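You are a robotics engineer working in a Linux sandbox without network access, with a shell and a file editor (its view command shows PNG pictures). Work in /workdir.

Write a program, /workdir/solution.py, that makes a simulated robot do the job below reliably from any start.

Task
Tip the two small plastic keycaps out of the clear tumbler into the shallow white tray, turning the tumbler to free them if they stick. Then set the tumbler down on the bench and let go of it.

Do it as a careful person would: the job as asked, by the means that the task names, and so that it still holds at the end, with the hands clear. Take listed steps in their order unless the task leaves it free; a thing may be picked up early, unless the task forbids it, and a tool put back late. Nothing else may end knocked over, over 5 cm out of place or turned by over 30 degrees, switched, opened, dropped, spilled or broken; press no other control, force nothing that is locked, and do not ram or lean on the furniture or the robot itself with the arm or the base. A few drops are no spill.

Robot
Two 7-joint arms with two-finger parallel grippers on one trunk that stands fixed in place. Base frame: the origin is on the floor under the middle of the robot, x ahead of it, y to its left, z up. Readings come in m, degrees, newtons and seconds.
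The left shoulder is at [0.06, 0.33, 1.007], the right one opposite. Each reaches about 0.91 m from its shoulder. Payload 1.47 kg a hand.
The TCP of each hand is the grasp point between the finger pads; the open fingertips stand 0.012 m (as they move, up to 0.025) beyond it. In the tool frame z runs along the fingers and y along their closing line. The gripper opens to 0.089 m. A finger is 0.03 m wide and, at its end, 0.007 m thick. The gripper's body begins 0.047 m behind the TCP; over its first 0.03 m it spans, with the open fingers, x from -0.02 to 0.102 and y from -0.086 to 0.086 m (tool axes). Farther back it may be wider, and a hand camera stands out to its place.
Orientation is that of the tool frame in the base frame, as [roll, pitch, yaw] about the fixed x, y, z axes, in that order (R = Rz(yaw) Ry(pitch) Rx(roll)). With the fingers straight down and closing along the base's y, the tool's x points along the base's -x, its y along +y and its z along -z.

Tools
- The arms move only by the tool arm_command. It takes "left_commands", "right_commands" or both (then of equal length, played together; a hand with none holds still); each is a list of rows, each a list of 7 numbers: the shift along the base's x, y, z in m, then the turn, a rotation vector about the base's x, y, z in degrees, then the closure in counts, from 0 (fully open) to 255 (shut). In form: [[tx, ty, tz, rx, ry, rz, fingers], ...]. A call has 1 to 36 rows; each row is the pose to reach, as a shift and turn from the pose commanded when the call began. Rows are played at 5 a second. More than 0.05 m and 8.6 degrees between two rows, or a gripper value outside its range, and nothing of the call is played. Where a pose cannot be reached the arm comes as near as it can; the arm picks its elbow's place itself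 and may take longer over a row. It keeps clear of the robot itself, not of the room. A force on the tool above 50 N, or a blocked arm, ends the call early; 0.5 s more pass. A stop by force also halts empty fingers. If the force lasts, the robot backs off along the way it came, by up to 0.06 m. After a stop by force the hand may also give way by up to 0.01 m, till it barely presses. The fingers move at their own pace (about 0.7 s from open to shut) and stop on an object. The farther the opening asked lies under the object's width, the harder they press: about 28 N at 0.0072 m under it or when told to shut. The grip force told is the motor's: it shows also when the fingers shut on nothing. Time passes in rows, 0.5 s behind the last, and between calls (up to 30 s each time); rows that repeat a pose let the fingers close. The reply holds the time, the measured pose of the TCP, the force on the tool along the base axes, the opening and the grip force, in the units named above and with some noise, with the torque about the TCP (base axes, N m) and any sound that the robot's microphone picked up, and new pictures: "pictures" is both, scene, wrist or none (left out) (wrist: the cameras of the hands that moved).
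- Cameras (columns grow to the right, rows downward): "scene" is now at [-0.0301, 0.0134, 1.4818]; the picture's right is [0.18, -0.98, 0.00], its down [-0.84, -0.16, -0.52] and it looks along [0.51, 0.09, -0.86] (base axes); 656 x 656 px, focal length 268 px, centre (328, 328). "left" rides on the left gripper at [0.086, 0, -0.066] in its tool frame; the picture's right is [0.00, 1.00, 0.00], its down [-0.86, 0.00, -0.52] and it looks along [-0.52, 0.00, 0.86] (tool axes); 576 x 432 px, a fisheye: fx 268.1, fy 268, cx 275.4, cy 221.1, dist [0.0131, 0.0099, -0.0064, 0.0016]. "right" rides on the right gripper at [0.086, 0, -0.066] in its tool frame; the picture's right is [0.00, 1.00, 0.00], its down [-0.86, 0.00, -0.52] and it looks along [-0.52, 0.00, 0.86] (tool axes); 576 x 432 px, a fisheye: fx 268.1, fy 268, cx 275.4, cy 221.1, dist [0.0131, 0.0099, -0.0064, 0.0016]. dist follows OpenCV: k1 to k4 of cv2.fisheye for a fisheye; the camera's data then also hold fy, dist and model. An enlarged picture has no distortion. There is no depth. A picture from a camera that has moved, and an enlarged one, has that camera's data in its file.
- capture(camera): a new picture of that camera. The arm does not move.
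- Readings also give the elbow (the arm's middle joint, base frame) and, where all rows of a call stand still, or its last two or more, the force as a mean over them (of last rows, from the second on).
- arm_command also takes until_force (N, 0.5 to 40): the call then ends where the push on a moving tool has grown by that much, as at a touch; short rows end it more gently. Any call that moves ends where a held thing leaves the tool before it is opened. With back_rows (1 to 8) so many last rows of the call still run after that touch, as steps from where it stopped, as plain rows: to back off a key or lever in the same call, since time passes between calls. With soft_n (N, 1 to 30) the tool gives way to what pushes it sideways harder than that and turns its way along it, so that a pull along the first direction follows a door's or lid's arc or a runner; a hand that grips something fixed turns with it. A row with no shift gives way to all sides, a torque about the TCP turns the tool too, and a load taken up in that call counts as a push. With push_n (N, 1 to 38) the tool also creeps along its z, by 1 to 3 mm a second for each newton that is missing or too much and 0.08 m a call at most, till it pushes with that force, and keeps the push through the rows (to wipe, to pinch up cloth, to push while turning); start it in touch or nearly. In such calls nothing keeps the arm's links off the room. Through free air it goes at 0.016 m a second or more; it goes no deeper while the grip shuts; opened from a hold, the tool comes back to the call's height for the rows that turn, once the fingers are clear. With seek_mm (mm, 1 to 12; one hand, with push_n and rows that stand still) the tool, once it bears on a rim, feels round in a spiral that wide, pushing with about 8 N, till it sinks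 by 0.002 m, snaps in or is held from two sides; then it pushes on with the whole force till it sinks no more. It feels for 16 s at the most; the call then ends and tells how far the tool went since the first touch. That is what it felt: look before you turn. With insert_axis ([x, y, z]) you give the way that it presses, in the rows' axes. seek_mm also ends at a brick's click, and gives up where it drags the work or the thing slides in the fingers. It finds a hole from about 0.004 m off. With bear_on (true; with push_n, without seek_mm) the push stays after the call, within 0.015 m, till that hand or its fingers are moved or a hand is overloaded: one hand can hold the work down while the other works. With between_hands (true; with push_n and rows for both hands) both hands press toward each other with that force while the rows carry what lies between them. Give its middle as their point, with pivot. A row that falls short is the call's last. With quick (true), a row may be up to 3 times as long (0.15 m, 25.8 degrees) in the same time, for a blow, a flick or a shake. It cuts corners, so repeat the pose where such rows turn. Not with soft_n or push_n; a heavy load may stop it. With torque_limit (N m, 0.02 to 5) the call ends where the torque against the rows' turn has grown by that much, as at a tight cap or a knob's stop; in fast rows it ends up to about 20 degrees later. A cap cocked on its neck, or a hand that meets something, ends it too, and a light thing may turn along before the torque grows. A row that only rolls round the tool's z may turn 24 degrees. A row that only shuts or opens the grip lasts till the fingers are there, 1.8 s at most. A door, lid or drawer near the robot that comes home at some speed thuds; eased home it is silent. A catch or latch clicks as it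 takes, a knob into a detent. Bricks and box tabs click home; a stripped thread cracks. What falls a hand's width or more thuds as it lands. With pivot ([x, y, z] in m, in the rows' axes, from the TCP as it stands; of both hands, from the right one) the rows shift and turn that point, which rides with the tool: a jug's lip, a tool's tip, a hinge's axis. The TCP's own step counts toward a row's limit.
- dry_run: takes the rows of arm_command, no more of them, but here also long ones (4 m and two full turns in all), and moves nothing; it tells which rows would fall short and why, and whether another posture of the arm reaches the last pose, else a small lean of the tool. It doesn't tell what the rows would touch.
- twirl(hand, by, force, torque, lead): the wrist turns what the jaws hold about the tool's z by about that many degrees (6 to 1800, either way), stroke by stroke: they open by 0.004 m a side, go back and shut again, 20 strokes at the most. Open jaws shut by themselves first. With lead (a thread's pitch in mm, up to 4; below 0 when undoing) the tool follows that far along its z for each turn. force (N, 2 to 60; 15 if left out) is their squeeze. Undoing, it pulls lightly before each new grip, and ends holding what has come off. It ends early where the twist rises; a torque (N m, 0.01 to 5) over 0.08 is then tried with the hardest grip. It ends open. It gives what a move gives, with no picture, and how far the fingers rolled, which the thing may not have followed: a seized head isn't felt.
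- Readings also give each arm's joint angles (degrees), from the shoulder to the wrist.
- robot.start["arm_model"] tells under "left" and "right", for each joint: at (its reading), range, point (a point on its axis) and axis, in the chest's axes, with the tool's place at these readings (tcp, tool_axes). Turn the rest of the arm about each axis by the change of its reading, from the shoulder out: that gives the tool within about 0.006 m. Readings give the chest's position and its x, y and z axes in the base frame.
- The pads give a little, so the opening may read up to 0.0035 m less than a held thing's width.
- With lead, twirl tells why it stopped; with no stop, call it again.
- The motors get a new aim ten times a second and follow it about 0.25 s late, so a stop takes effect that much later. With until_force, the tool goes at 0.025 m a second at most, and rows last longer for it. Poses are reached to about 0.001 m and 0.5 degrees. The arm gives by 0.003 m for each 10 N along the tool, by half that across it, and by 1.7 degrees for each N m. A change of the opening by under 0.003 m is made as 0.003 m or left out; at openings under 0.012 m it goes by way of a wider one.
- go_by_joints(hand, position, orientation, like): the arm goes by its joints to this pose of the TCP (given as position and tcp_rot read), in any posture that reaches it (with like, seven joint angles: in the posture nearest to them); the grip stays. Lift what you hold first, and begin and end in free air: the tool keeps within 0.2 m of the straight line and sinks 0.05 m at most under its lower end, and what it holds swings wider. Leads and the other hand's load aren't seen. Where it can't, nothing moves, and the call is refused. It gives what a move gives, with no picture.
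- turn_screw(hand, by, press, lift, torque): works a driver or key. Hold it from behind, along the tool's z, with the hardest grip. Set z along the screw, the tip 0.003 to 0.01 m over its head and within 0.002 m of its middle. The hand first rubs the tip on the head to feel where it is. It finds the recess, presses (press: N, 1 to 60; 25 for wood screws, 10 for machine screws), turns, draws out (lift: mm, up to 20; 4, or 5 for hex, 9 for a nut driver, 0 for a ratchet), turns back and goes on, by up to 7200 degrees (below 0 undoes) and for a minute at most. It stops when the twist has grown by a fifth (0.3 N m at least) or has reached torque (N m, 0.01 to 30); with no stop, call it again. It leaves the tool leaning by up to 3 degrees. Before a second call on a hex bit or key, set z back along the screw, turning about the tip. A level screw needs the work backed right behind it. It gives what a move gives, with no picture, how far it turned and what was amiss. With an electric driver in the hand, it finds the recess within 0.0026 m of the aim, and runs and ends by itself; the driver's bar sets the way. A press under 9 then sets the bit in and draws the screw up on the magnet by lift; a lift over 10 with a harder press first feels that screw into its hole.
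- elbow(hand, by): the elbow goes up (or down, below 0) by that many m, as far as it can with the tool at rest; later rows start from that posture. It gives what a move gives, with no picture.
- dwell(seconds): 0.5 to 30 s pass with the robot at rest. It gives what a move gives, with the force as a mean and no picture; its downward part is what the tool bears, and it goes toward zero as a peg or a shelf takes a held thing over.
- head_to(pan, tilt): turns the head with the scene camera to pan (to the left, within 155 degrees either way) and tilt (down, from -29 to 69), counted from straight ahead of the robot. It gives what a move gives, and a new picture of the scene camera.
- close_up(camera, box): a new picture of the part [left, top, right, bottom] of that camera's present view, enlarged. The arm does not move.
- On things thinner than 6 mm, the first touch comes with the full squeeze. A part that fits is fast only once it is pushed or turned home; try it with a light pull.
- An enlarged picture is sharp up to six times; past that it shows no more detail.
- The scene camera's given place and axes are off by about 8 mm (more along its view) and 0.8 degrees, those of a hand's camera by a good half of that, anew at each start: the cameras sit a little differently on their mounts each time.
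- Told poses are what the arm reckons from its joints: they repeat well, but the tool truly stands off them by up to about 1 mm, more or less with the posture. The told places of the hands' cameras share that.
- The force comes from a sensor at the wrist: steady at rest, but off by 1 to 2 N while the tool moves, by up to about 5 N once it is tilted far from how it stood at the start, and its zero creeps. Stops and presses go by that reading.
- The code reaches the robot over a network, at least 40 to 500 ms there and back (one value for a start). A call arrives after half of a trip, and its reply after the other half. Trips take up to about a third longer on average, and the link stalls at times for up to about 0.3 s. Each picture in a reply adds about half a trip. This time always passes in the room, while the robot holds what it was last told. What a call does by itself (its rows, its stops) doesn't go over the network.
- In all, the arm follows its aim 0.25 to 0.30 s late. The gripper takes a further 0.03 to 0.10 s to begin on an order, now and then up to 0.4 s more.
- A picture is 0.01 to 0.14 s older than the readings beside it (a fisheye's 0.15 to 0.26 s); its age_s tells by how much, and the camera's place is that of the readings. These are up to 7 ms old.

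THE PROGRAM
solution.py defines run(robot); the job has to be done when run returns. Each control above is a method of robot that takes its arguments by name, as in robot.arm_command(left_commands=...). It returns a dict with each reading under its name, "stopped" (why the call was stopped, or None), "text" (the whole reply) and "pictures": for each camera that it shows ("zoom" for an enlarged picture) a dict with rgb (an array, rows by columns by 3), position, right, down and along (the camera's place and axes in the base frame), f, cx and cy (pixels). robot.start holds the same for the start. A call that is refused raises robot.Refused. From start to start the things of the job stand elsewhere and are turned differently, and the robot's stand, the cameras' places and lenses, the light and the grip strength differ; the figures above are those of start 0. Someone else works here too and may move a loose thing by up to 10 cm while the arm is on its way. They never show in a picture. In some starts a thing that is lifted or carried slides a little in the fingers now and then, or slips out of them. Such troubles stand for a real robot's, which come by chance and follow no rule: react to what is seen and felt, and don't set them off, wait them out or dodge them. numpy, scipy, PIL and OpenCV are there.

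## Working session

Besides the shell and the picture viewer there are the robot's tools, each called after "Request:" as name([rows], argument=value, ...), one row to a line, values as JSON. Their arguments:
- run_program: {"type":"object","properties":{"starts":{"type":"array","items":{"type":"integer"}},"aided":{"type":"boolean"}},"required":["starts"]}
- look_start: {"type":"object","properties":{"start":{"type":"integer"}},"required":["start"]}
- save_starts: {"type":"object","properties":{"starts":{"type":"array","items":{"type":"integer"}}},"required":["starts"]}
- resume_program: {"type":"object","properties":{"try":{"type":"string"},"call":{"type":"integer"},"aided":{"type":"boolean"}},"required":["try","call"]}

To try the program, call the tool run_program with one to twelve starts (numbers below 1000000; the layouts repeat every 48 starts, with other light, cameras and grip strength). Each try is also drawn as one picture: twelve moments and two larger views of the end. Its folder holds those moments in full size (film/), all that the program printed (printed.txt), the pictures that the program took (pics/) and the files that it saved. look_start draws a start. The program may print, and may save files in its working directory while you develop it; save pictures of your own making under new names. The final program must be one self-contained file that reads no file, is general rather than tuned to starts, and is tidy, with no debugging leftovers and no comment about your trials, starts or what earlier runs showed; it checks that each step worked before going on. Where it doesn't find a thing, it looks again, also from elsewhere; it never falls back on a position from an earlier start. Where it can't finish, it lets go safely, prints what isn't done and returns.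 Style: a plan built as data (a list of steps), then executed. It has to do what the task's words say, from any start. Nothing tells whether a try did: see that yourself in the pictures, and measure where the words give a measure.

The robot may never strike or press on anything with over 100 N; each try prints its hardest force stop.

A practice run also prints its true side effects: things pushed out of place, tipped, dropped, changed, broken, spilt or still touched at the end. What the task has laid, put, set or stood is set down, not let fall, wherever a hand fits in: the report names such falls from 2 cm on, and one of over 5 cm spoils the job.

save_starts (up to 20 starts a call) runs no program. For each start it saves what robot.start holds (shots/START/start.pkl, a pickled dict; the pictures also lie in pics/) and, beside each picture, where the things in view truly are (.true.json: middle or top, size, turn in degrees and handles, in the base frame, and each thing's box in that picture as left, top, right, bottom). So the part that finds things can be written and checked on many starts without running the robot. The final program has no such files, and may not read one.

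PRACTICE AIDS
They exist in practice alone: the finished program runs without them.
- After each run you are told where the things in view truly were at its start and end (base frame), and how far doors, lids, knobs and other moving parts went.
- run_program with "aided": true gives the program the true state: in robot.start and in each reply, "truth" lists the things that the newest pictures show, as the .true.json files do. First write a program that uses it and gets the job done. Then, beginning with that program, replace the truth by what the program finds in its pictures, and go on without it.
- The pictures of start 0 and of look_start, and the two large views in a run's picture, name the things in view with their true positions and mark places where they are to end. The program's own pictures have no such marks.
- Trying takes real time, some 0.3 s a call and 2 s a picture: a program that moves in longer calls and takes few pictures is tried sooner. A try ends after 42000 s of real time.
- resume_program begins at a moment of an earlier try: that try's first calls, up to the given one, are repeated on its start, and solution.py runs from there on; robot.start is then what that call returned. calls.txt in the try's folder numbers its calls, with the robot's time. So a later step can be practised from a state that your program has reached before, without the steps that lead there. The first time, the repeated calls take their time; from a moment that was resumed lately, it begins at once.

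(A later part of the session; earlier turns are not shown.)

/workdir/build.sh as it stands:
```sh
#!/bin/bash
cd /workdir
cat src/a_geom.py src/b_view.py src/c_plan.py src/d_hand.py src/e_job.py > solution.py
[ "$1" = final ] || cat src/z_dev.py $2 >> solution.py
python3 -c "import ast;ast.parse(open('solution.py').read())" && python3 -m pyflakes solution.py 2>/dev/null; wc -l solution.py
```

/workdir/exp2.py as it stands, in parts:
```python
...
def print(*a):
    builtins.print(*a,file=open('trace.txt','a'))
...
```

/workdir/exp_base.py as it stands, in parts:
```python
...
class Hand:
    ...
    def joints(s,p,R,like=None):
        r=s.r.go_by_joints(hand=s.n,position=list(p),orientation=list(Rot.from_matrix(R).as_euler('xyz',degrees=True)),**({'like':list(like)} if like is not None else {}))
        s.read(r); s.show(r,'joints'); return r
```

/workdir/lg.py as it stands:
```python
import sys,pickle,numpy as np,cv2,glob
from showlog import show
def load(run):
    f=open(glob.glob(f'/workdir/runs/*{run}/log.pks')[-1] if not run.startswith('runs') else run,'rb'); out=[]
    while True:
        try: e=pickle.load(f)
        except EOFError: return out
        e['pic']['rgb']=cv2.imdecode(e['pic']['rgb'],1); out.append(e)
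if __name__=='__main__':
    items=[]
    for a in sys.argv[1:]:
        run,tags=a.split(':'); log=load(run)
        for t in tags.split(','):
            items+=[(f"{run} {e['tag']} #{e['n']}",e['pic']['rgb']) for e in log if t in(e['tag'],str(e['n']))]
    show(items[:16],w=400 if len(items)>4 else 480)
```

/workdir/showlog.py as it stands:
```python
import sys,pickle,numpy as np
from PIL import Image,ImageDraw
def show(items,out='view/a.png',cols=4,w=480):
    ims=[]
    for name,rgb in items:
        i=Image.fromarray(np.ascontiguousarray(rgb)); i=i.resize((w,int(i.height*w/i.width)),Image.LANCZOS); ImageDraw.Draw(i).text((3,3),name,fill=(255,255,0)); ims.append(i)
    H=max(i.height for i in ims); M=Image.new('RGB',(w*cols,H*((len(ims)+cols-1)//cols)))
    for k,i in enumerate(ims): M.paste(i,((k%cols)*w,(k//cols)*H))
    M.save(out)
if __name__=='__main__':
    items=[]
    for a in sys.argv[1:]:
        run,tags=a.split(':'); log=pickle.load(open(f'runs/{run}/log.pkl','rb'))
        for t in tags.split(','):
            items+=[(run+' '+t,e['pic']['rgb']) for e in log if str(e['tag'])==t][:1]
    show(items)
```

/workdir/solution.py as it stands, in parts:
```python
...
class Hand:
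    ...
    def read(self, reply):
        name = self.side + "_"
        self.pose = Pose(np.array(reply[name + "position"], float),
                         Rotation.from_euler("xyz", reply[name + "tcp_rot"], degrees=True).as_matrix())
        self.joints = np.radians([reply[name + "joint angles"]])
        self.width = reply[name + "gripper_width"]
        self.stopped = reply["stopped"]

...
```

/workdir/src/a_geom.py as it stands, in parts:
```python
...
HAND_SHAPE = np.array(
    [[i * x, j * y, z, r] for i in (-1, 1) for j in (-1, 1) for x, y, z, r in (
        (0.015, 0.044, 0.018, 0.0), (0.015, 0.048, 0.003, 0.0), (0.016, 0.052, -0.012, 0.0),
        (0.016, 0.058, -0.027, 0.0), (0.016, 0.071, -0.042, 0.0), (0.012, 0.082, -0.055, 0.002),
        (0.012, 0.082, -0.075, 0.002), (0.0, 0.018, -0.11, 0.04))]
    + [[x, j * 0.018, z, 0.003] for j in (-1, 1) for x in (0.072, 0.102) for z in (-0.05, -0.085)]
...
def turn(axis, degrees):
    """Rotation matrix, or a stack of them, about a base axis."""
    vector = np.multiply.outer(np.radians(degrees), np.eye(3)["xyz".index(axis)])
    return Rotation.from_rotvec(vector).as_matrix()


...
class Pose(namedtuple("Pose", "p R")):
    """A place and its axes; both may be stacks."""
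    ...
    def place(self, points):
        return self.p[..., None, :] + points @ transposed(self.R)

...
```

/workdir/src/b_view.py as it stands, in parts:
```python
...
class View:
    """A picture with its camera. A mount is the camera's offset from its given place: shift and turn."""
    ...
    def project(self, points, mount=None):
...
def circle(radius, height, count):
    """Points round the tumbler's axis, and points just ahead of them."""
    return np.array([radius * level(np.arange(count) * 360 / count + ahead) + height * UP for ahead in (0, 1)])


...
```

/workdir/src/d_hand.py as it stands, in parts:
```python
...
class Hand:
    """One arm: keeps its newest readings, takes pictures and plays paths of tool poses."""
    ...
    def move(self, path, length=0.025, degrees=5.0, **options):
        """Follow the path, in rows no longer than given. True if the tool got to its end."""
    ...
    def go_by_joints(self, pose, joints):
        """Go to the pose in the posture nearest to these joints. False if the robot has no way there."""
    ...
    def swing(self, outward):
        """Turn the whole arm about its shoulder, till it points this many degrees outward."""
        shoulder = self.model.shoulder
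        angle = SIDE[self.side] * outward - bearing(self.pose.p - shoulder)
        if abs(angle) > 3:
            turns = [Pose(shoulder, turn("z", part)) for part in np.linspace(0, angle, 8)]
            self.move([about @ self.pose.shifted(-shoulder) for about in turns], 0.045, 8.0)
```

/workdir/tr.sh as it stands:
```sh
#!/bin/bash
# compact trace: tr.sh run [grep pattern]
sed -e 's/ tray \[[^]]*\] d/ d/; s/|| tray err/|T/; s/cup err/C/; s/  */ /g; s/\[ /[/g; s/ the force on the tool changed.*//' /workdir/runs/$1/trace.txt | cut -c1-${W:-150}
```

```bash
cd /workdir && python3 sm.py 013; W=175 ./tr.sh 013_start199 | sed 's/|T [^C]*C/C/' | sed -n '38,56p;$p' | sed 's/F\[[^]]*\]//'; python3 lg.py 013_start199:check
```

```text
146 R65c1.14 carry_FAILED_#24 R75c1.06 fell 104,107 wall 35/z11 31/z11
192 R-10c0.84 slip4/1@39t86 fell 105,108 wall 28/z11 38/z11
194 L19c1.22 carry_FAILED_#24 R74c1.07 fell 106,106 wall 23/z11 42/z11
195 R-13c0.82 fell 108,108 wall 42/z11 37/z11
199 L8c1.25 fell 110,118 wall 32/z9 22/z9
200 R-6c0.95 descend_FAILED_#8 R-7c0.94 fell 105,105 wall 39/z11 40/z11
 #69 w0.0752  slip 3/1 tilt 92 lip 10 d0 C [0.2 1.8 -0.7] tilt 92 caps [[21, -64, 28], [20, -82, 32]]
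 #71 w0.0752  slip 3/1 tilt 98 lip 8 d0 C [0.8 1.4 -0.9] tilt 98 caps [[20, -63, 32], [19, -80, 38]]
 #73 w0.0752  slip 3/1 tilt 104 lip 7 d0 C [0. 1.7 -1.7] tilt 104 caps [[8, -40, 30], [8, -57, 38]]
 #75 w0.0752  slip 3/1 tilt 110 lip 8 d0 C [-0. 2. -0.9] tilt 110 caps [[-2, 12, 9], [-16, -22, 22]]
 #78 w0.0752  slip 3/1 tilt 118 lip 7 d0 C [-0.3 1.3 -1.9] tilt 118 caps [[-2, 12, 9], [-42, -11, 9]]
 #81 w0.0752  slip 3/1 tilt 126 lip 15 d0 C [-0.1 1.2 -2.3] tilt 126 caps [[-2, 12, 9], [-42, -11, 9]]
 #84 w0.0752  slip 3/1 tilt 134 lip 25 d0 C [-0. 0.4 -1.8] tilt 134 caps [[-2, 12, 9], [-42, -11, 9]]
 #87 w0.0752  slip 3/1 tilt 142 lip 36 d0 C [-0.5 -0.3 -2. ] tilt 142 caps [[-2, 12, 9], [-42, -11, 9]]
 #88 w0.0752  slip 3/1 tilt 142 lip 36 d0 C [-0.5 -0.3 -2. ] tilt 142 caps [[-2, 12, 9], [-42, -11, 9]]
 #91 w0.0752  slip 3/1 tilt 98 lip 28 d0 ob C [-0.6 2.1 -0.9] tilt 98 caps [[-2, 12, 9], [-42, -11, 9]]
 #93 w0.0752  slip 3/1 tilt 76 lip 39 d0 ob C [0.4 2.5 0.1] tilt 76 caps [[-2, 12, 9], [-42, -11, 9]]
 #95 w0.0752  slip 3/1 tilt 58 lip 79 d0 ob C [0.1 2.5 1. ] tilt 58 caps [[-2, 12, 9], [-42, -11, 9]]
tip ok #95 t=134 cpu 4.0 
 #97 w0.0752  slip 3/1 tilt 43 lip 97 d1 ob C [0.8 2.4 1.6] tilt 43 caps [[-2, 12, 9], [-42, -11, 9]]
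 #99 w0.0752  slip 3/2 tilt 28 lip 113 d1 ob C [1.1 1.2 0.7] tilt 28 caps [[-42, -11, 9]]
 #101 w0.0752  slip 3/2 tilt 14 lip 122 d1 ob C [2. 0.7 0.7] tilt 14 caps [[-42, -11, 9]]
 #103 w0.0752  slip 3/2 tilt 1 lip 126 d2 ob C [1.6 0.3 1.2] tilt 1 caps [[-42, -11, 9]]
 #105 w0.0752  slip 3/2 tilt 2 lip 126 d3 ob C [1.1 1. 1.2] tilt 1 caps []
 #107 w0.0752  slip 3/2 tilt 2 lip 126 d4 ob C [1.7 0.7 1.4] tilt 1 caps []
check ok #122 t=167 cpu 0.7 cup [699.5 71.6 741.8] tray [849. 53.8 741.8] 140 caps ['orange', 'blue'] C [1.5 1.6 1.8] caps [[-2, 12, 9]]
```

View /workdir/view/a.png

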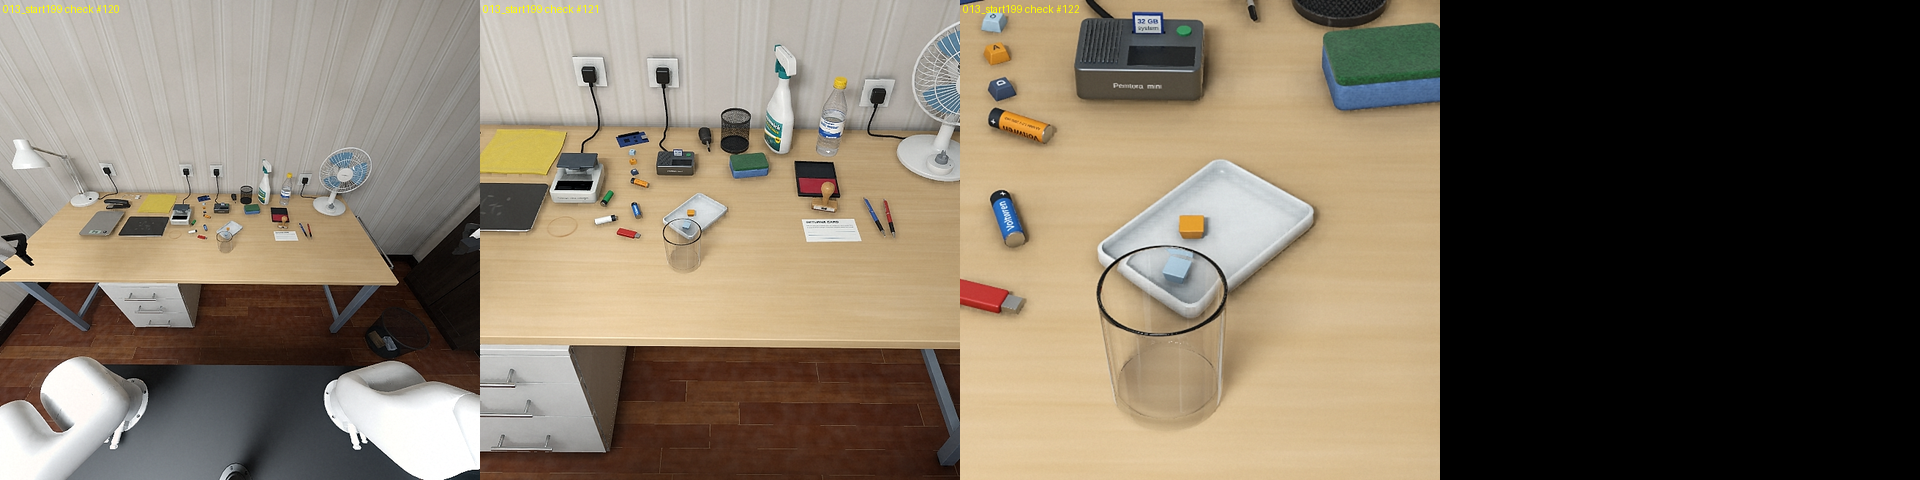

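```bash
cd /workdir && ./build.sh dev
```

```text
1179 solution.py
```

Request:
run_program(starts=[20,21,22,23,24,25,26,27,28,29,30,31], aided=true)

```text
start 20: the program ran to its end; ended at 179 s after 102 calls; force stops 0; side effects: none; picture: runs/014_start20/film.png
truly, at the start (base frame, m): tumbler middle [0.75, 0.12, 0.786], turned 180.0 degrees; weighing tray middle [0.71, -0.255, 0.747], turned -108.0 degrees
truly, at the end (base frame, m): tumbler middle [0.748, 0.12, 0.786], turned 172.0 degrees; weighing tray middle [0.71, -0.255, 0.747], turned -108.0 degrees; spare keycap middle [0.704, -0.262, 0.749], turned -142.0 degrees; spare keycap middle [0.73, -0.254, 0.751], turned -149.0 degrees
truly, parts that move: charger lid turns from 0 (shut) to 110 (open) degrees: -0 at the start, -0 to -0 on the way, -0 at the end; small computer's power button slides from 0 (shut) to 2 (open) mm: -0 at the start, -0 to -0 on the way, -0 at the end; ink pad lid turns from 0 (shut) to 178 (open) degrees: 178 at the start, 178 to 178 on the way, 178 at the end
Done: both keycaps lie in the tray and the tumbler stands on the bench.

start 21: the program ran to its end; ended at 136 s after 86 calls; force stops 0; side effects: none; picture: runs/014_start21/film.png
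truly, at the start (base frame, m): tumbler middle [0.7, 0.12, 0.786], turned 180.0 degrees; weighing tray middle [0.636, -0.042, 0.747], turned -41.0 degrees
truly, at the end (base frame, m): tumbler middle [0.7, 0.12, 0.786], turned 179.0 degrees; weighing tray middle [0.636, -0.042, 0.747], turned -41.0 degrees; spare keycap middle [0.648, -0.052, 0.751], turned -47.0 degrees; spare keycap middle [0.632, -0.042, 0.749], turned -51.0 degrees
truly, parts that move: charger lid turns from 0 (shut) to 110 (open) degrees: -0 at the start, -0 to -0 on the way, -0 at the end
Done: both keycaps lie in the tray and the tumbler stands on the bench.

start 22: the program ran to its end; ended at 140 s after 94 calls; force stops 0; side effects: none; picture: runs/014_start22/film.png
truly, at the start (base frame, m): tumbler middle [0.7, 0.02, 0.786], turned 180.0 degrees; weighing tray middle [0.558, -0.01, 0.747], turned -122.0 degrees
truly, at the end (base frame, m): tumbler middle [0.698, 0.018, 0.786], turned 179.0 degrees; weighing tray middle [0.563, -0.008, 0.747], turned -122.0 degrees; spare keycap middle [0.581, -0.004, 0.751], turned 83.0 degrees; spare keycap middle [0.556, 0.004, 0.749], turned 37.0 degrees
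truly, parts that move: charger lid turns from 0 (shut) to 110 (open) degrees: -0 at the start, -0 to -0 on the way, -0 at the end; small computer's power button slides from 0 (shut) to 2 (open) mm: -0 at the start, -0 to -0 on the way, -0 at the end
Done: both keycaps lie in the tray and the tumbler stands on the bench.

start 23: the program ran to its end; ended at 152 s after 94 calls; force stops 0; side effects: none; picture: runs/014_start23/film.png
truly, at the start (base frame, m): tumbler middle [0.7, 0.12, 0.786], turned 180.0 degrees; weighing tray middle [0.723, -0.083, 0.747], turned -164.0 degrees
truly, at the end (base frame, m): tumbler middle [0.699, 0.119, 0.786], turned -180.0 degrees; weighing tray middle [0.723, -0.083, 0.747], turned -164.0 degrees; spare keycap middle [0.743, -0.067, 0.749], turned 48.0 degrees; spare keycap middle [0.719, -0.083, 0.749], turned 134.0 degrees
truly, parts that move: charger lid turns from 0 (shut) to 110 (open) degrees: -0 at the start, -0 to -0 on the way, -0 at the end; ink pad lid turns from 0 (shut) to 178 (open) degrees: 178 at the start, 178 to 178 on the way, 178 at the end
Done: both keycaps lie in the tray and the tumbler stands on the bench.

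start 24: the program ran to its end; ended at 223 s after 155 calls; force stops 0; side effects: none; picture: runs/014_start24/film.png
truly, at the start (base frame, m): tumbler middle [0.75, 0.17, 0.786], turned 180.0 degrees; weighing tray middle [0.609, 0.103, 0.747], turned -138.0 degrees
truly, at the end (base frame, m): tumbler middle [0.748, 0.165, 0.786], turned -174.0 degrees; weighing tray middle [0.609, 0.103, 0.747], turned -138.0 degrees; spare keycap middle [0.633, 0.102, 0.751], turned 93.0 degrees; spare keycap middle [0.596, 0.12, 0.749], turned 41.0 degrees
truly, parts that move: charger lid turns from 0 (shut) to 110 (open) degrees: -0 at the start, -0 to -0 on the way, -0 at the end; small computer's power button slides from 0 (shut) to 2 (open) mm: -0 at the start, -0 to -0 on the way, -0 at the end
Could not carry it to the tray: the tumbler has slid in the fingers and needs a new grip.
Could not carry it to the tray: the tumbler has slid in the fingers and needs a new grip.
Done: both keycaps lie in the tray and the tumbler stands on the bench.

start 25: the program ran to its end; ended at 147 s after 115 calls; force stops 0; side effects: none; picture: runs/014_start25/film.png
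truly, at the start (base frame, m): tumbler middle [0.7, 0.12, 0.786], turned 180.0 degrees; weighing tray middle [0.576, -0.214, 0.747], turned 30.0 degrees
truly, at the end (base frame, m): tumbler middle [0.699, 0.118, 0.786], turned 180.0 degrees; weighing tray middle [0.576, -0.214, 0.747], turned 30.0 degrees; spare keycap middle [0.581, -0.199, 0.751], turned 36.0 degrees; spare keycap middle [0.564, -0.221, 0.751], turned 160.0 degrees
truly, parts that move: small computer's power button slides from 0 (shut) to 2 (open) mm: -0 at the start, -0 to -0 on the way, -0 at the end; ink pad lid turns from 0 (shut) to 178 (open) degrees: 178 at the start, 178 to 178 on the way, 178 at the end; charger lid turns from 0 (shut) to 110 (open) degrees: -0 at the start, -0 to -0 on the way, -0 at the end
Done: both keycaps lie in the tray and the tumbler stands on the bench.

start 26: the program ran to its end; ended at 150 s after 83 calls; force stops 0; side effects: none; picture: runs/014_start26/film.png
truly, at the start (base frame, m): tumbler middle [0.7, 0.12, 0.786], turned 180.0 degrees; weighing tray middle [0.851, 0.117, 0.747], turned 125.0 degrees
truly, at the end (base frame, m): tumbler middle [0.699, 0.119, 0.786], turned 179.0 degrees; weighing tray middle [0.851, 0.117, 0.747], turned 125.0 degrees; spare keycap middle [0.851, 0.137, 0.751], turned 106.0 degrees; spare keycap middle [0.827, 0.135, 0.749], turned 119.0 degrees
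truly, parts that move: charger lid turns from 0 (shut) to 110 (open) degrees: -0 at the start, -0 to -0 on the way, -0 at the end; small computer's power button slides from 0 (shut) to 2 (open) mm: -0 at the start, -0 to -0 on the way, -0 at the end
Done: both keycaps lie in the tray and the tumbler stands on the bench.

start 27: the program ran to its end; ended at 127 s after 99 calls; force stops 0; side effects: none; picture: runs/014_start27/film.png
truly, at the start (base frame, m): tumbler middle [0.7, 0.12, 0.786], turned 180.0 degrees; weighing tray middle [0.849, 0.025, 0.747], turned -169.0 degrees
truly, at the end (base frame, m): tumbler middle [0.7, 0.121, 0.786], turned 170.0 degrees; weighing tray middle [0.849, 0.025, 0.747], turned -169.0 degrees; spare keycap middle [0.84, 0.006, 0.749], turned 53.0 degrees; spare keycap middle [0.815, 0.03, 0.749], turned 48.0 degrees
truly, parts that move: charger lid turns from 0 (shut) to 110 (open) degrees: -0 at the start, -0 to -0 on the way, -0 at the end; small computer's power button slides from 0 (shut) to 2 (open) mm: -0 at the start, -0 to -0 on the way, -0 at the end; ink pad lid turns from 0 (shut) to 178 (open) degrees: 178 at the start, 178 to 178 on the way, 178 at the end
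Done: both keycaps lie in the tray and the tumbler stands on the bench.

start 28: the program ran to its end; ended at 127 s after 90 calls; force stops 0; side effects: none; picture: runs/014_start28/film.png
truly, at the start (base frame, m): tumbler middle [0.7, 0.12, 0.786], turned 180.0 degrees; weighing tray middle [0.888, 0.116, 0.747], turned 133.0 degrees
truly, at the end (base frame, m): tumbler middle [0.7, 0.122, 0.786], turned -177.0 degrees; weighing tray middle [0.888, 0.116, 0.747], turned 133.0 degrees; spare keycap middle [0.878, 0.135, 0.751], turned 96.0 degrees; spare keycap middle [0.855, 0.151, 0.751], turned 50.0 degrees
truly, parts that move: charger lid turns from 0 (shut) to 110 (open) degrees: -0 at the start, -0 to -0 on the way, -0 at the end; small computer's power button slides from 0 (shut) to 2 (open) mm: -0 at the start, -0 to -0 on the way, -0 at the end
Done: both keycaps lie in the tray and the tumbler stands on the bench.

start 29: the program ran to its end; ended at 124 s after 88 calls; force stops 0; side effects: none; picture: runs/014_start29/film.png
truly, at the start (base frame, m): tumbler middle [0.7, 0.12, 0.786], turned 180.0 degrees; weighing tray middle [0.864, 0.118, 0.747], turned 95.0 degrees
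truly, at the end (base frame, m): tumbler middle [0.7, 0.12, 0.786], turned -180.0 degrees; weighing tray middle [0.864, 0.118, 0.747], turned 95.0 degrees; spare keycap middle [0.86, 0.161, 0.749], turned -143.0 degrees; spare keycap middle [0.843, 0.14, 0.751], turned 164.0 degrees
truly, parts that move: charger lid turns from 0 (shut) to 110 (open) degrees: -0 at the start, -0 to -0 on the way, -0 at the end; small computer's power button slides from 0 (shut) to 2 (open) mm: -0 at the start, -0 to -0 on the way, -0 at the end
Done: both keycaps lie in the tray and the tumbler stands on the bench.

start 30: the program ran to its end; ended at 162 s after 111 calls; force stops 0; side effects: none; picture: runs/014_start30/film.png
truly, at the start (base frame, m): tumbler middle [0.7, 0.12, 0.786], turned 180.0 degrees; weighing tray middle [0.868, -0.042, 0.747], turned -22.0 degrees
truly, at the end (base frame, m): tumbler middle [0.697, 0.118, 0.786], turned -166.0 degrees; weighing tray middle [0.868, -0.042, 0.747], turned -22.0 degrees; spare keycap middle [0.856, -0.027, 0.751], turned -62.0 degrees; spare keycap middle [0.852, -0.016, 0.751], turned -70.0 degrees
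truly, parts that move: charger lid turns from 0 (shut) to 110 (open) degrees: -0 at the start, -0 to -0 on the way, -0 at the end; small computer's power button slides from 0 (shut) to 2 (open) mm: -0 at the start, -0 to -0 on the way, -0 at the end
Could not carry it to the tray: the tumbler has slid in the fingers and needs a new grip.
Done: both keycaps lie in the tray and the tumbler stands on the bench.

start 31: the program ran to its end; ended at 140 s after 94 calls; force stops 0; side effects: none; picture: runs/014_start31/film.png
truly, at the start (base frame, m): tumbler middle [0.7, 0.12, 0.786], turned 180.0 degrees; weighing tray middle [0.565, 0.028, 0.747], turned -32.0 degrees
truly, at the end (base frame, m): tumbler middle [0.699, 0.12, 0.786], turned 180.0 degrees; weighing tray middle [0.565, 0.028, 0.747], turned -32.0 degrees; spare keycap middle [0.567, 0.022, 0.749], turned -59.0 degrees; spare keycap middle [0.583, 0.036, 0.749], turned 24.0 degrees
truly, parts that move: charger lid turns from 0 (shut) to 110 (open) degrees: -0 at the start, -0 to -0 on the way, -0 at the end
Done: both keycaps lie in the tray and the tumbler stands on the bench.
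```

```bash
cd /workdir && python3 sm.py 014
```

```text
20 R-12c0.85 slip18/2@15t2 fell 106,106 wall 40/z9 25/z11
21 R-11c0.84 fell 107,107 wall 44/z11 41/z9
22 L20c0.82 fell 106,106 wall 31/z11 32/z9
23 L26c1.02 fell 101,110 wall 34/z9 43/z9
24 L31c0.82 slip30/4@18t4 carry_FAILED_#18 L32c0.82 slip19/4@41t4 slip42/2@46t2 carry_FAILED_#46 L32c0.82 slip6/1@84t4 slip11/1@138t1 fell 104,109 wall 27/z11 23/z9
25 R65c0.93 slip5/1@67t111 fell 106,106 wall 34/z11 44/z11
26 L26c1.09 slip4/0@35t87 fell 107,107 wall 33/z11 35/z9
27 L-61c1.29 slip4/1@59t113 fell 106,106 wall 27/z9 32/z9
28 L-66c1.48 slip4/4@61t56 fell 108,108 wall 38/z11 16/z11
29 REFUSED go_by_joints it found no way there; nothing moved L26c1.23 slip5/3@36t71 slip9/6@57t96 fell 106,106 wall 21/z9 25/z11
30 R5c1.40 slip4/1@13t1 slip31/5@15t5 carry_FAILED_#15 R65c1.47 slip4/2@39t2 slip12/6@84t47 fell 107,107 wall 35/z11 26/z11
31 R-10c0.84 fell 104,104 wall 40/z9 28/z9
```

```bash
cd /workdir && ls runs | tail -3 && echo 22 && W=150 ./tr.sh 014_start22 | sed 's/ caps.*//' | cut -c1-125 | head -48; echo 24; W=150 ./tr.sh 014_start24 | sed 's/ caps.*//; s/|T [^C]*C/C/' | sed -n '5,42p'
```

```text
014_start29
014_start30
014_start31
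22
clear_view ok #2 t=8 cpu 0.0 
survey ok #4 t=9 cpu 0.6 cup [691.3 32. 740. ] tray [556. 0.9 740. ] 59
reach ok #6 t=17 cpu 1.3 cup [700.6 22.3 741.5] tray [565.3 -8.9 741.5] 59
descend ok #10 t=21 cpu 0.1 cup [700.4 20.2 740.8] tray [565.3 -8.9 741.5] 59
 #13 w0.0752 F[-0.2 -0.4 3.8] slip 2/1 tilt 1 lip 87 d15 |T [1.3 -0.9 1.5] C [1.5 0.3 1.2] tilt 0
take ok #13 t=26 cpu 0.1 
 #15 w0.0752 F[0.1 -0.4 -2. ] slip 2/1 tilt 1 lip 123 d15 |T [2.3 -0.9 1.5] C [1. 0.6 1.3] tilt 0
lift ok #15 t=28 cpu 0.1 
 dry ok ['stopped', 'text', 'every row is in reach', 'truth', 'pictures'] every row is in reach
 pour [-13.3 0. 0. ] 345.0 0.0
 #18 w0.0752 F[0. 0.1 -2.1] slip 2/1 tilt 1 lip 126 d15 |T [2.3 -0.9 1.5] C [1.7 1.1 1.1] tilt 0
 #20 w0.0752 F[-0.1 -0.1 -1.9] slip 2/1 tilt 1 lip 127 d15 |T [2.3 -0.9 1.5] C [1.6 0.3 1.6] tilt 0
 #22 w0.0752 F[-0.2 0.1 -2.2] slip 2/1 tilt 1 lip 126 d16 |T [2.3 -0.9 1.5] C [1.8 0.4 0.7] tilt 0
 #24 w0.0752 F[-0.1 0.2 -2.1] slip 2/1 tilt 1 lip 127 d16 |T [2.3 -0.9 1.5] C [2.1 -0.2 1.5] tilt 0
 #26 w0.0752 F[0.1 0.1 -1.9] slip 2/1 tilt 1 lip 126 d16 |T [2.3 -0.9 1.5] C [2.1 0. 1.6] tilt 0
 #28 w0.0752 F[0. 0.2 -2.2] slip 2/1 tilt 14 lip 123 d2 |T [2.7 2.3 0.9] C [1.8 0.7 0.8] tilt 14
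 #30 w0.0752 F[-0.2 -0.3 -2.2] slip 2/1 tilt 24 lip 116 d1 |T [2.6 1.8 1.5] C [1.9 0.7 0.1] tilt 24
 #32 w0.0752 F[-0.1 -0.1 -2.8] slip 2/1 tilt 35 lip 106 d1 |T [2.5 1.9 1.2] C [1.1 0.7 0.2] tilt 35
 #34 w0.0752 F[0. 0. -2.5] slip 2/1 tilt 47 lip 94 d1 |T [2. 1.6 0.8] C [1.2 0.4 0.2] tilt 47
 #36 w0.0752 F[-0.3 -0.2 -3.1] slip 3/1 tilt 59 lip 77 d0 |T [1.5 1.5 -0.1] C [2.3 1.5 -1.9] tilt 58
carry ok #36 t=48 cpu 1.5 
 #38 w0.0752 F[-0.3 -0.1 -2.7] slip 3/1 tilt 74 lip 38 d2 |T [1.7 1.3 -0.7] C [1.1 0.5 -1.6] tilt 73
 #40 w0.0752 F[-0.3 0.1 -2.6] slip 3/1 tilt 86 lip 19 d2 |T [1.7 1.3 -0.7] C [1.2 0.9 -1.9] tilt 85
 #42 w0.0752 F[-0.4 -0.4 -2.8] slip 3/1 tilt 92 lip 8 d2 |T [1.7 1.3 -0.7] C [1.1 0.4 -1.8] tilt 91
 #44 w0.0752 F[-0.5 -0.4 -2.6] slip 3/1 tilt 95 lip 5 d2 |T [1.7 1.3 -0.7] C [1. 0.2 -2.3] tilt 94
 #46 w0.0752 F[-0.5 0. -2.7] slip 3/1 tilt 98 lip 4 d2 |T [1.7 1.3 -0.7] C [0.5 -0.1 -2. ] tilt 97
 #48 w0.0752 F[-0.3 -0.1 -2.7] slip 3/1 tilt 101 lip 5 d2 |T [1.7 1.3 -0.7] C [0.7 0.9 -1.9] tilt 100
 #50 w0.0752 F[-0.4 -0.1 -2.5] slip 2/1 tilt 103 lip 4 d2 |T [1.7 1.3 -0.7] C [0.6 0.7 -3.3] tilt 102
 #52 w0.0752 F[-0.4 0.1 -2.8] slip 2/1 tilt 107 lip 4 d2 |T [1.7 1.3 -0.7] C [1.2 1.2 -2.5] tilt 106
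 #54 w0.0752 F[-0.1 -0.2 -2.4] slip 2/1 tilt 110 lip 4 d2 |T [1.7 1.3 -0.7] C [0.5 0.5 -2.8] tilt 109
 #56 w0.0752 F[-0.1 0. -2.3] slip 2/1 tilt 113 lip 5 d2 |T [1.7 1.3 -0.7] C [0.8 0.9 -3.2] tilt 112
 #59 w0.0752 F[-0.2 0.3 -2.6] slip 2/1 tilt 98 lip 25 d2 ob |T [1.7 1.3 -0.7] C [1.1 1.1 -2.7] tilt 97
 #61 w0.0752 F[-0.1 0.1 -2.4] slip 2/1 tilt 76 lip 44 d2 ob |T [1.7 1.3 -0.7] C [1.8 1.6 -2.2] tilt 76
 #63 w0.0752 F[0. 0.1 -2.7] slip 3/1 tilt 58 lip 76 d0 ob |T [1.5 1.4 0.2] C [2.7 1.8 -1.3] tilt 57
tip ok #63 t=100 cpu 1.8 
 #65 w0.0752 F[0. 0.2 -2.5] slip 3/1 tilt 48 lip 91 d1 ob |T [1.8 1.4 1. ] C [2.7 2. -1.5] tilt 47
 #67 w0.0752 F[0.1 0.2 -2.6] slip 3/1 tilt 37 lip 105 d1 ob |T [2.1 1.8 1.1] C [3.6 1.6 -0.2] tilt 35
 #69 w0.0752 F[-0.2 0.2 -2.3] slip 3/1 tilt 26 lip 115 d1 ob |T [2.5 2. 1.1] C [3.3 0.8 0.4] tilt 25
 #71 w0.0752 F[0.4 0.2 -2. ] slip 2/1 tilt 14 lip 123 d1 ob |T [2.7 2.3 0.9] C [1.6 0.6 0.4] tilt 14
 #73 w0.0752 F[-0.3 0.4 -2.1] slip 2/1 tilt 1 lip 125 d2 ob |T [2.7 2.3 0.9] C [1.9 0.5 0.4] tilt 1
 #75 w0.0752 F[0.1 0.1 -2. ] slip 2/1 tilt 1 lip 126 d3 ob |T [2.7 2.3 0.9] C [2.3 0.8 0.6] tilt 0
 #77 w0.0752 F[0.1 0.1 -2.2] slip 2/1 tilt 1 lip 125 d4 ob |T [2.7 2.3 0.9] C [2.6 0.6 1.1] tilt 0
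 #79 w0.0752 F[-0.1 0.6 -2.1] slip 2/1 tilt 1 lip 127 d4 ob |T [2.7 2.3 0.9] C [1.7 1.5 1.2] tilt 0
 #81 w0.0752 F[0.5 0. -2.3] slip 2/1 tilt 1 lip 126 d5 ob |T [2.7 2.3 0.9] C [1.9 0.8 0.8] tilt 0
 #83 w0.0752 F[0. 0.3 -2.1] slip 2/1 tilt 1 lip 125 d5 ob |T [2.7 2.3 0.9] C [1.5 0.9 0.9] tilt 1
carry_back ok #83 t=121 cpu 1.4 
 #86 w0.0752 F[0.2 0.6 -2. ] slip 2/1 tilt 0 lip 103 d5 ob |T [2.7 2.3 0.9] C [1.5 1.3 0.8] tilt 1
 STOP 87 arm_command stopped in row 8 (left hand):
24
 #13 w0.0748 F[0.2 0. -0.2] slip 2/1 tilt 1 lip 86 d15 C [0.7 0.7 -0.2] tilt 0
take ok #13 t=24 cpu 0.1 
 #15 w0.0748 F[0. 0.2 -2.7] slip 2/1 tilt 1 lip 126 d15 C [0.7 0.1 -0.1] tilt 0
lift ok #15 t=26 cpu 0.1 
 dry ok ['stopped', 'text', 'every row is in reach', 'truth', 'pictures'] every row is in reach
 pour [-13.3 0. 0. ] 15.0 0.0
 #18 w0.0768 F[0.1 0.2 -2.9] slip 30/4 tilt 4 lip 94 d15 C [0.7 -0.1 0.3] tilt 5
carry FAILED #18 t=29 cpu 0.4 
 #20 w0.0768 F[0. 0. -2.9] slip 30/4 tilt 4 lip 126 d15 C [0.3 -0.2 0.7] tilt 5
carry_back ok #20 t=31 cpu 0.2 
 #23 w0.0768 F[0.2 0.2 -2.7] slip 30/4 tilt 0 lip 101 d15 C [0.8 -0. 1. ] tilt 1
 STOP 24 arm_command stopped in row 7 (left hand):
set_down ok #24 t=36 cpu 0.1 
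let_go ok #25 t=38 cpu 0.0 
withdraw ok #28 t=48 cpu 0.0 
clear_view ok #28 t=48 cpu 0.0 
survey ok #30 t=49 cpu 0.5 cup [749.3 169.1 741.1] tray [609.2 105.3 741.1] 42
reach ok #32 t=56 cpu 1.0 cup [750.7 170.4 740.9] tray [610.7 106.7 740.9] 42
descend ok #36 t=60 cpu 0.1 cup [749.5 168.2 739.7] tray [610.7 106.7 740.9] 42
 #39 w0.0736 F[0.1 -0.1 -0.1] slip 2/1 tilt 1 lip 86 d15 C [1. 0.7 -0.2] tilt 0
take ok #39 t=64 cpu 0.1 
 #41 w0.0756 F[0.3 0.2 -3.1] slip 19/4 tilt 4 lip 104 d15 C [1.2 0.7 0.8] tilt 5
lift ok #41 t=67 cpu 0.1 
 pour [-13.3 0. 0. ] 15.0 0.0
 #44 w0.0756 F[0.2 -0.1 -2.8] slip 19/4 tilt 4 lip 125 d15 C [0.6 1. 0.1] tilt 5
 #46 w0.0776 F[0.3 0.2 -2.8] slip 42/2 tilt 2 lip 105 d15 C [1.2 0.9 0.7] tilt 1
carry FAILED #46 t=72 cpu 0.5 
 #48 w0.0776 F[-0.2 0.5 -2.7] slip 42/2 tilt 2 lip 125 d16 C [1.5 0.1 0.2] tilt 1
 #50 w0.0776 F[0.1 0.3 -2.9] slip 42/2 tilt 2 lip 126 d16 C [1.6 0.1 0.5] tilt 1
carry_back ok #50 t=76 cpu 0.3 
 #53 w0.0776 F[0.3 -0.2 -2.9] slip 42/2 tilt 0 lip 102 d16 C [1.4 0.3 -0.2] tilt 1
 STOP 54 arm_command stopped in row 8 (left hand):
set_down ok #54 t=81 cpu 0.1 
let_go ok #55 t=82 cpu 0.0 
withdraw ok #58 t=92 cpu 0.0 
clear_view ok #58 t=92 cpu 0.0 
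survey ok #60 t=93 cpu 0.6 cup [750.1 168.9 740.9] tray [611. 106.8 740.9] 41
reach ok #62 t=101 cpu 1.2 cup [749.4 168.4 740.9] tray [610.3 106.3 740.9] 41
```

```bash
cd /workdir && python3 - <<'E'
from lg import *
L=load('014_start22')
for e in L[:10]:
    t=[t for t in e['truth'] if 'tray' in t['name']]
    print(e['n'],e['tag'],e['cam'],t and (t[0]['centre'],t[0]['yaw'],t[0]['tilt']),e['pose'] and e['pose'][0].round(3))
E
sed -n 1,16p runs/014_start22/calls.txt | cut -c1-150; ls runs/014_start22/film; echo; for d in runs/014_start*; do grep -B1 -m1 '^take ok' $d/trace.txt | head -1 | sed 's/ slip.*//' | tr '\n' ' '; done
```

```text
3 survey scene ([0.558, -0.01, 0.747], -122.0, 0) None
4 survey zoom ([0.558, -0.01, 0.747], -122.0, 0) None
6 reach left ([0.558, -0.01, 0.747], -122.0, 0) [ 0.598 -0.001  0.978]
8 descend left ([0.558, -0.01, 0.747], -122.0, 0) [ 0.618 -0.007  0.881]
10 descend left ([0.558, -0.01, 0.747], -122.0, 0) [ 0.626 -0.006  0.799]
13 take left ([0.564, -0.008, 0.747], -122.0, 0) [0.697 0.019 0.781]
15 lift left ([0.563, -0.008, 0.747], -122.0, 0) [0.696 0.019 0.817]
18 carry left ([0.563, -0.008, 0.747], -122.0, 0) [0.659 0.002 0.82 ]
20 carry left ([0.563, -0.008, 0.747], -122.0, 0) [ 0.622 -0.015  0.82 ]
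22 carry left ([0.563, -0.008, 0.747], -122.0, 0) [ 0.584 -0.032  0.82 ]
1 3.2 s arm_command
2 7.6 s arm_command
3 8.8 s head_to
4 9.1 s close_up
5 16.8 s go_by_joints
6 17.0 s capture
7 18.9 s arm_command
8 19.0 s capture
9 20.9 s arm_command
10 21.1 s capture
11 23.5 s arm_command
12 25.6 s arm_command
13 25.8 s capture
14 27.6 s arm_command
15 27.8 s capture
16 28.4 s dry_run
00_0s.png
01_9s.png
02_24s.png
03_36s.png
04_48s.png
05_61s.png
06_80s.png
07_95s.png
08_107s.png
09_121s.png
10_138s.png
11_140s.png

  #13  w0.0755 F[0.4 0.4 1.1]   #13  w0.0752 F[-0.7  1.7  0.7]   #13  w0.0752 F[-0.2 -0.4  3.8]   #13  w0.0736 F[ 0.4 -0.3 -0.9]   #13  w0.0748 F[ 0.2  0.  -0.2]   #13  w0.0752 F[ 0.  -0.3  0.9]   #13  w0.0737 F[-0.1  0.6  0.6]   #13  w0.0751 F[-1.6  0.5 -0.3]   #13  w0.0755 F[-0.5  0.6 -1.7]   #14  w0.0736 F[0.2 0.2 0.2]   #13  w0.0748 F[-0.3 -0.3  0.4]   #13  w0.0752 F[-0.4 -0.1  0. ] 
```

View /workdir/runs/014_start22/film.png

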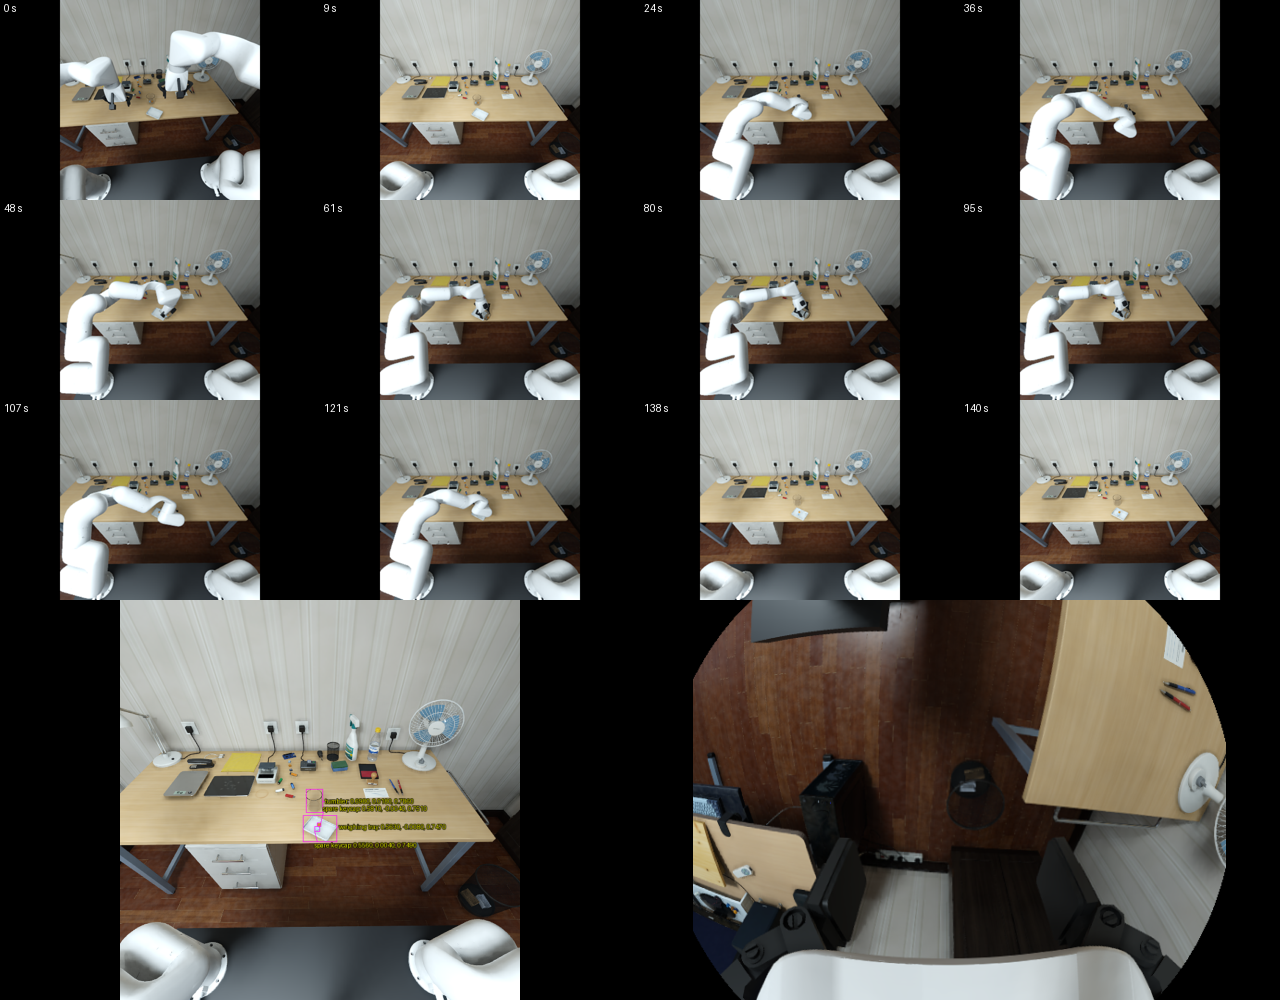

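```bash
cd /workdir && cp solution.py sol_dev_backup.py && cat src/a_geom.py src/b_view.py src/c_plan.py src/d_hand.py > solution.py && cat >> solution.py <<'E'

import pickle
def run(robot):
    L,R=Hand(robot,'left'),Hand(robot,'right')
    R.swing(50)
    wide=View(robot.head_to(pan=0,tilt=45)['pictures']['scene'])
    out=[]
    for k,(yaw,roll) in enumerate(((-90,0),(-90,45),(-90,90),(-90,135),(-90,180))):
        # tool z along base -y; rolled about it
        Rm=turn('z',yaw)@turn('y',90)@turn('z',180+roll-45)
        pose=Pose(np.array([0.5,-0.1,1.0]),Rm)
        if k==0: print(L.go_by_joints(pose,L.joints[0]))
        else: print(L.move([pose],0.03,8))
        pix=wide.project(L.pose.p-0.12*L.pose.R[:,2]); low=(pix-100).astype(int)
        r=robot.close_up(camera='scene',box=[*low.tolist(),*(low+200).tolist()])
        out.append(dict(pic=r['pictures']['zoom'],pose=tuple(L.pose),joints=L.joints))
        print(np.degrees(L.joints).round())
    pickle.dump(out,open('side.pkl','wb'))
E
```

```text
(no output)
```

Request:
run_program(starts=[22], aided=true)

```text
start 22: the program ran to its end; ended at 18 s after 12 calls; force stops 0; side effects: none; picture: runs/015_start22/film.png
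truly, at the start (base frame, m): tumbler middle [0.7, 0.02, 0.786], turned 180.0 degrees; weighing tray middle [0.558, -0.01, 0.747], turned -122.0 degrees
truly, at the end (base frame, m): tumbler middle [0.7, 0.02, 0.786], turned 180.0 degrees; weighing tray middle [0.558, -0.01, 0.747], turned -122.0 degrees
True
[[ 146.  -47. -107.  118.   86.   38. -101.]]
True
[[ 145.  -49. -105.  118.   84.   36. -146.]]
True
[[ 140.  -75.  -90.  121.   52.   12. -175.]]
True
[[ 139.  -92.  -91.  126.   -6.    5. -176.]]
True
[[ 140. -116.  -87.  119.  -69.   20. -176.]]
```

```bash
cd /workdir && cp sol_dev_backup.py solution.py && cat > t21.py <<'E'
exec(open('src/a_geom.py').read()); exec(open('src/b_view.py').read())
import pickle,glob
from showlog import show
items=[]
for e in pickle.load(open(sorted(glob.glob('runs/*/side.pkl'))[-1],'rb')):
    v=View(e['pic']); tool=Pose(*e['pose']); img=np.ascontiguousarray(e['pic']['rgb']).copy()
    for q in HAND_SHAPE:
        p=tool.place(q[None,:3])[0]; px=v.project(p); r=q[3]/np.dot(p-v.camera.p,v.camera.R[:,2])*v.focal[0]
        cv2.circle(img,(int(px[0]),int(px[1])),max(int(r),2),(255,0,0),1)
    look=(tool.p-v.camera.p)@tool.R; print(look/np.linalg.norm(look))
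    items.append((str((look/np.linalg.norm(look)).round(2)),img))
show(items,w=500)
E
python3 t21.py
```

```text
[ 0.0111496  -0.99043572  0.13752374]
[-0.69138878 -0.70912224  0.13830116]
[-0.98988511 -0.00991357  0.14152449]
[-0.70821666  0.69185704  0.14058094]
[-0.0166185   0.98981669  0.14137449]
```

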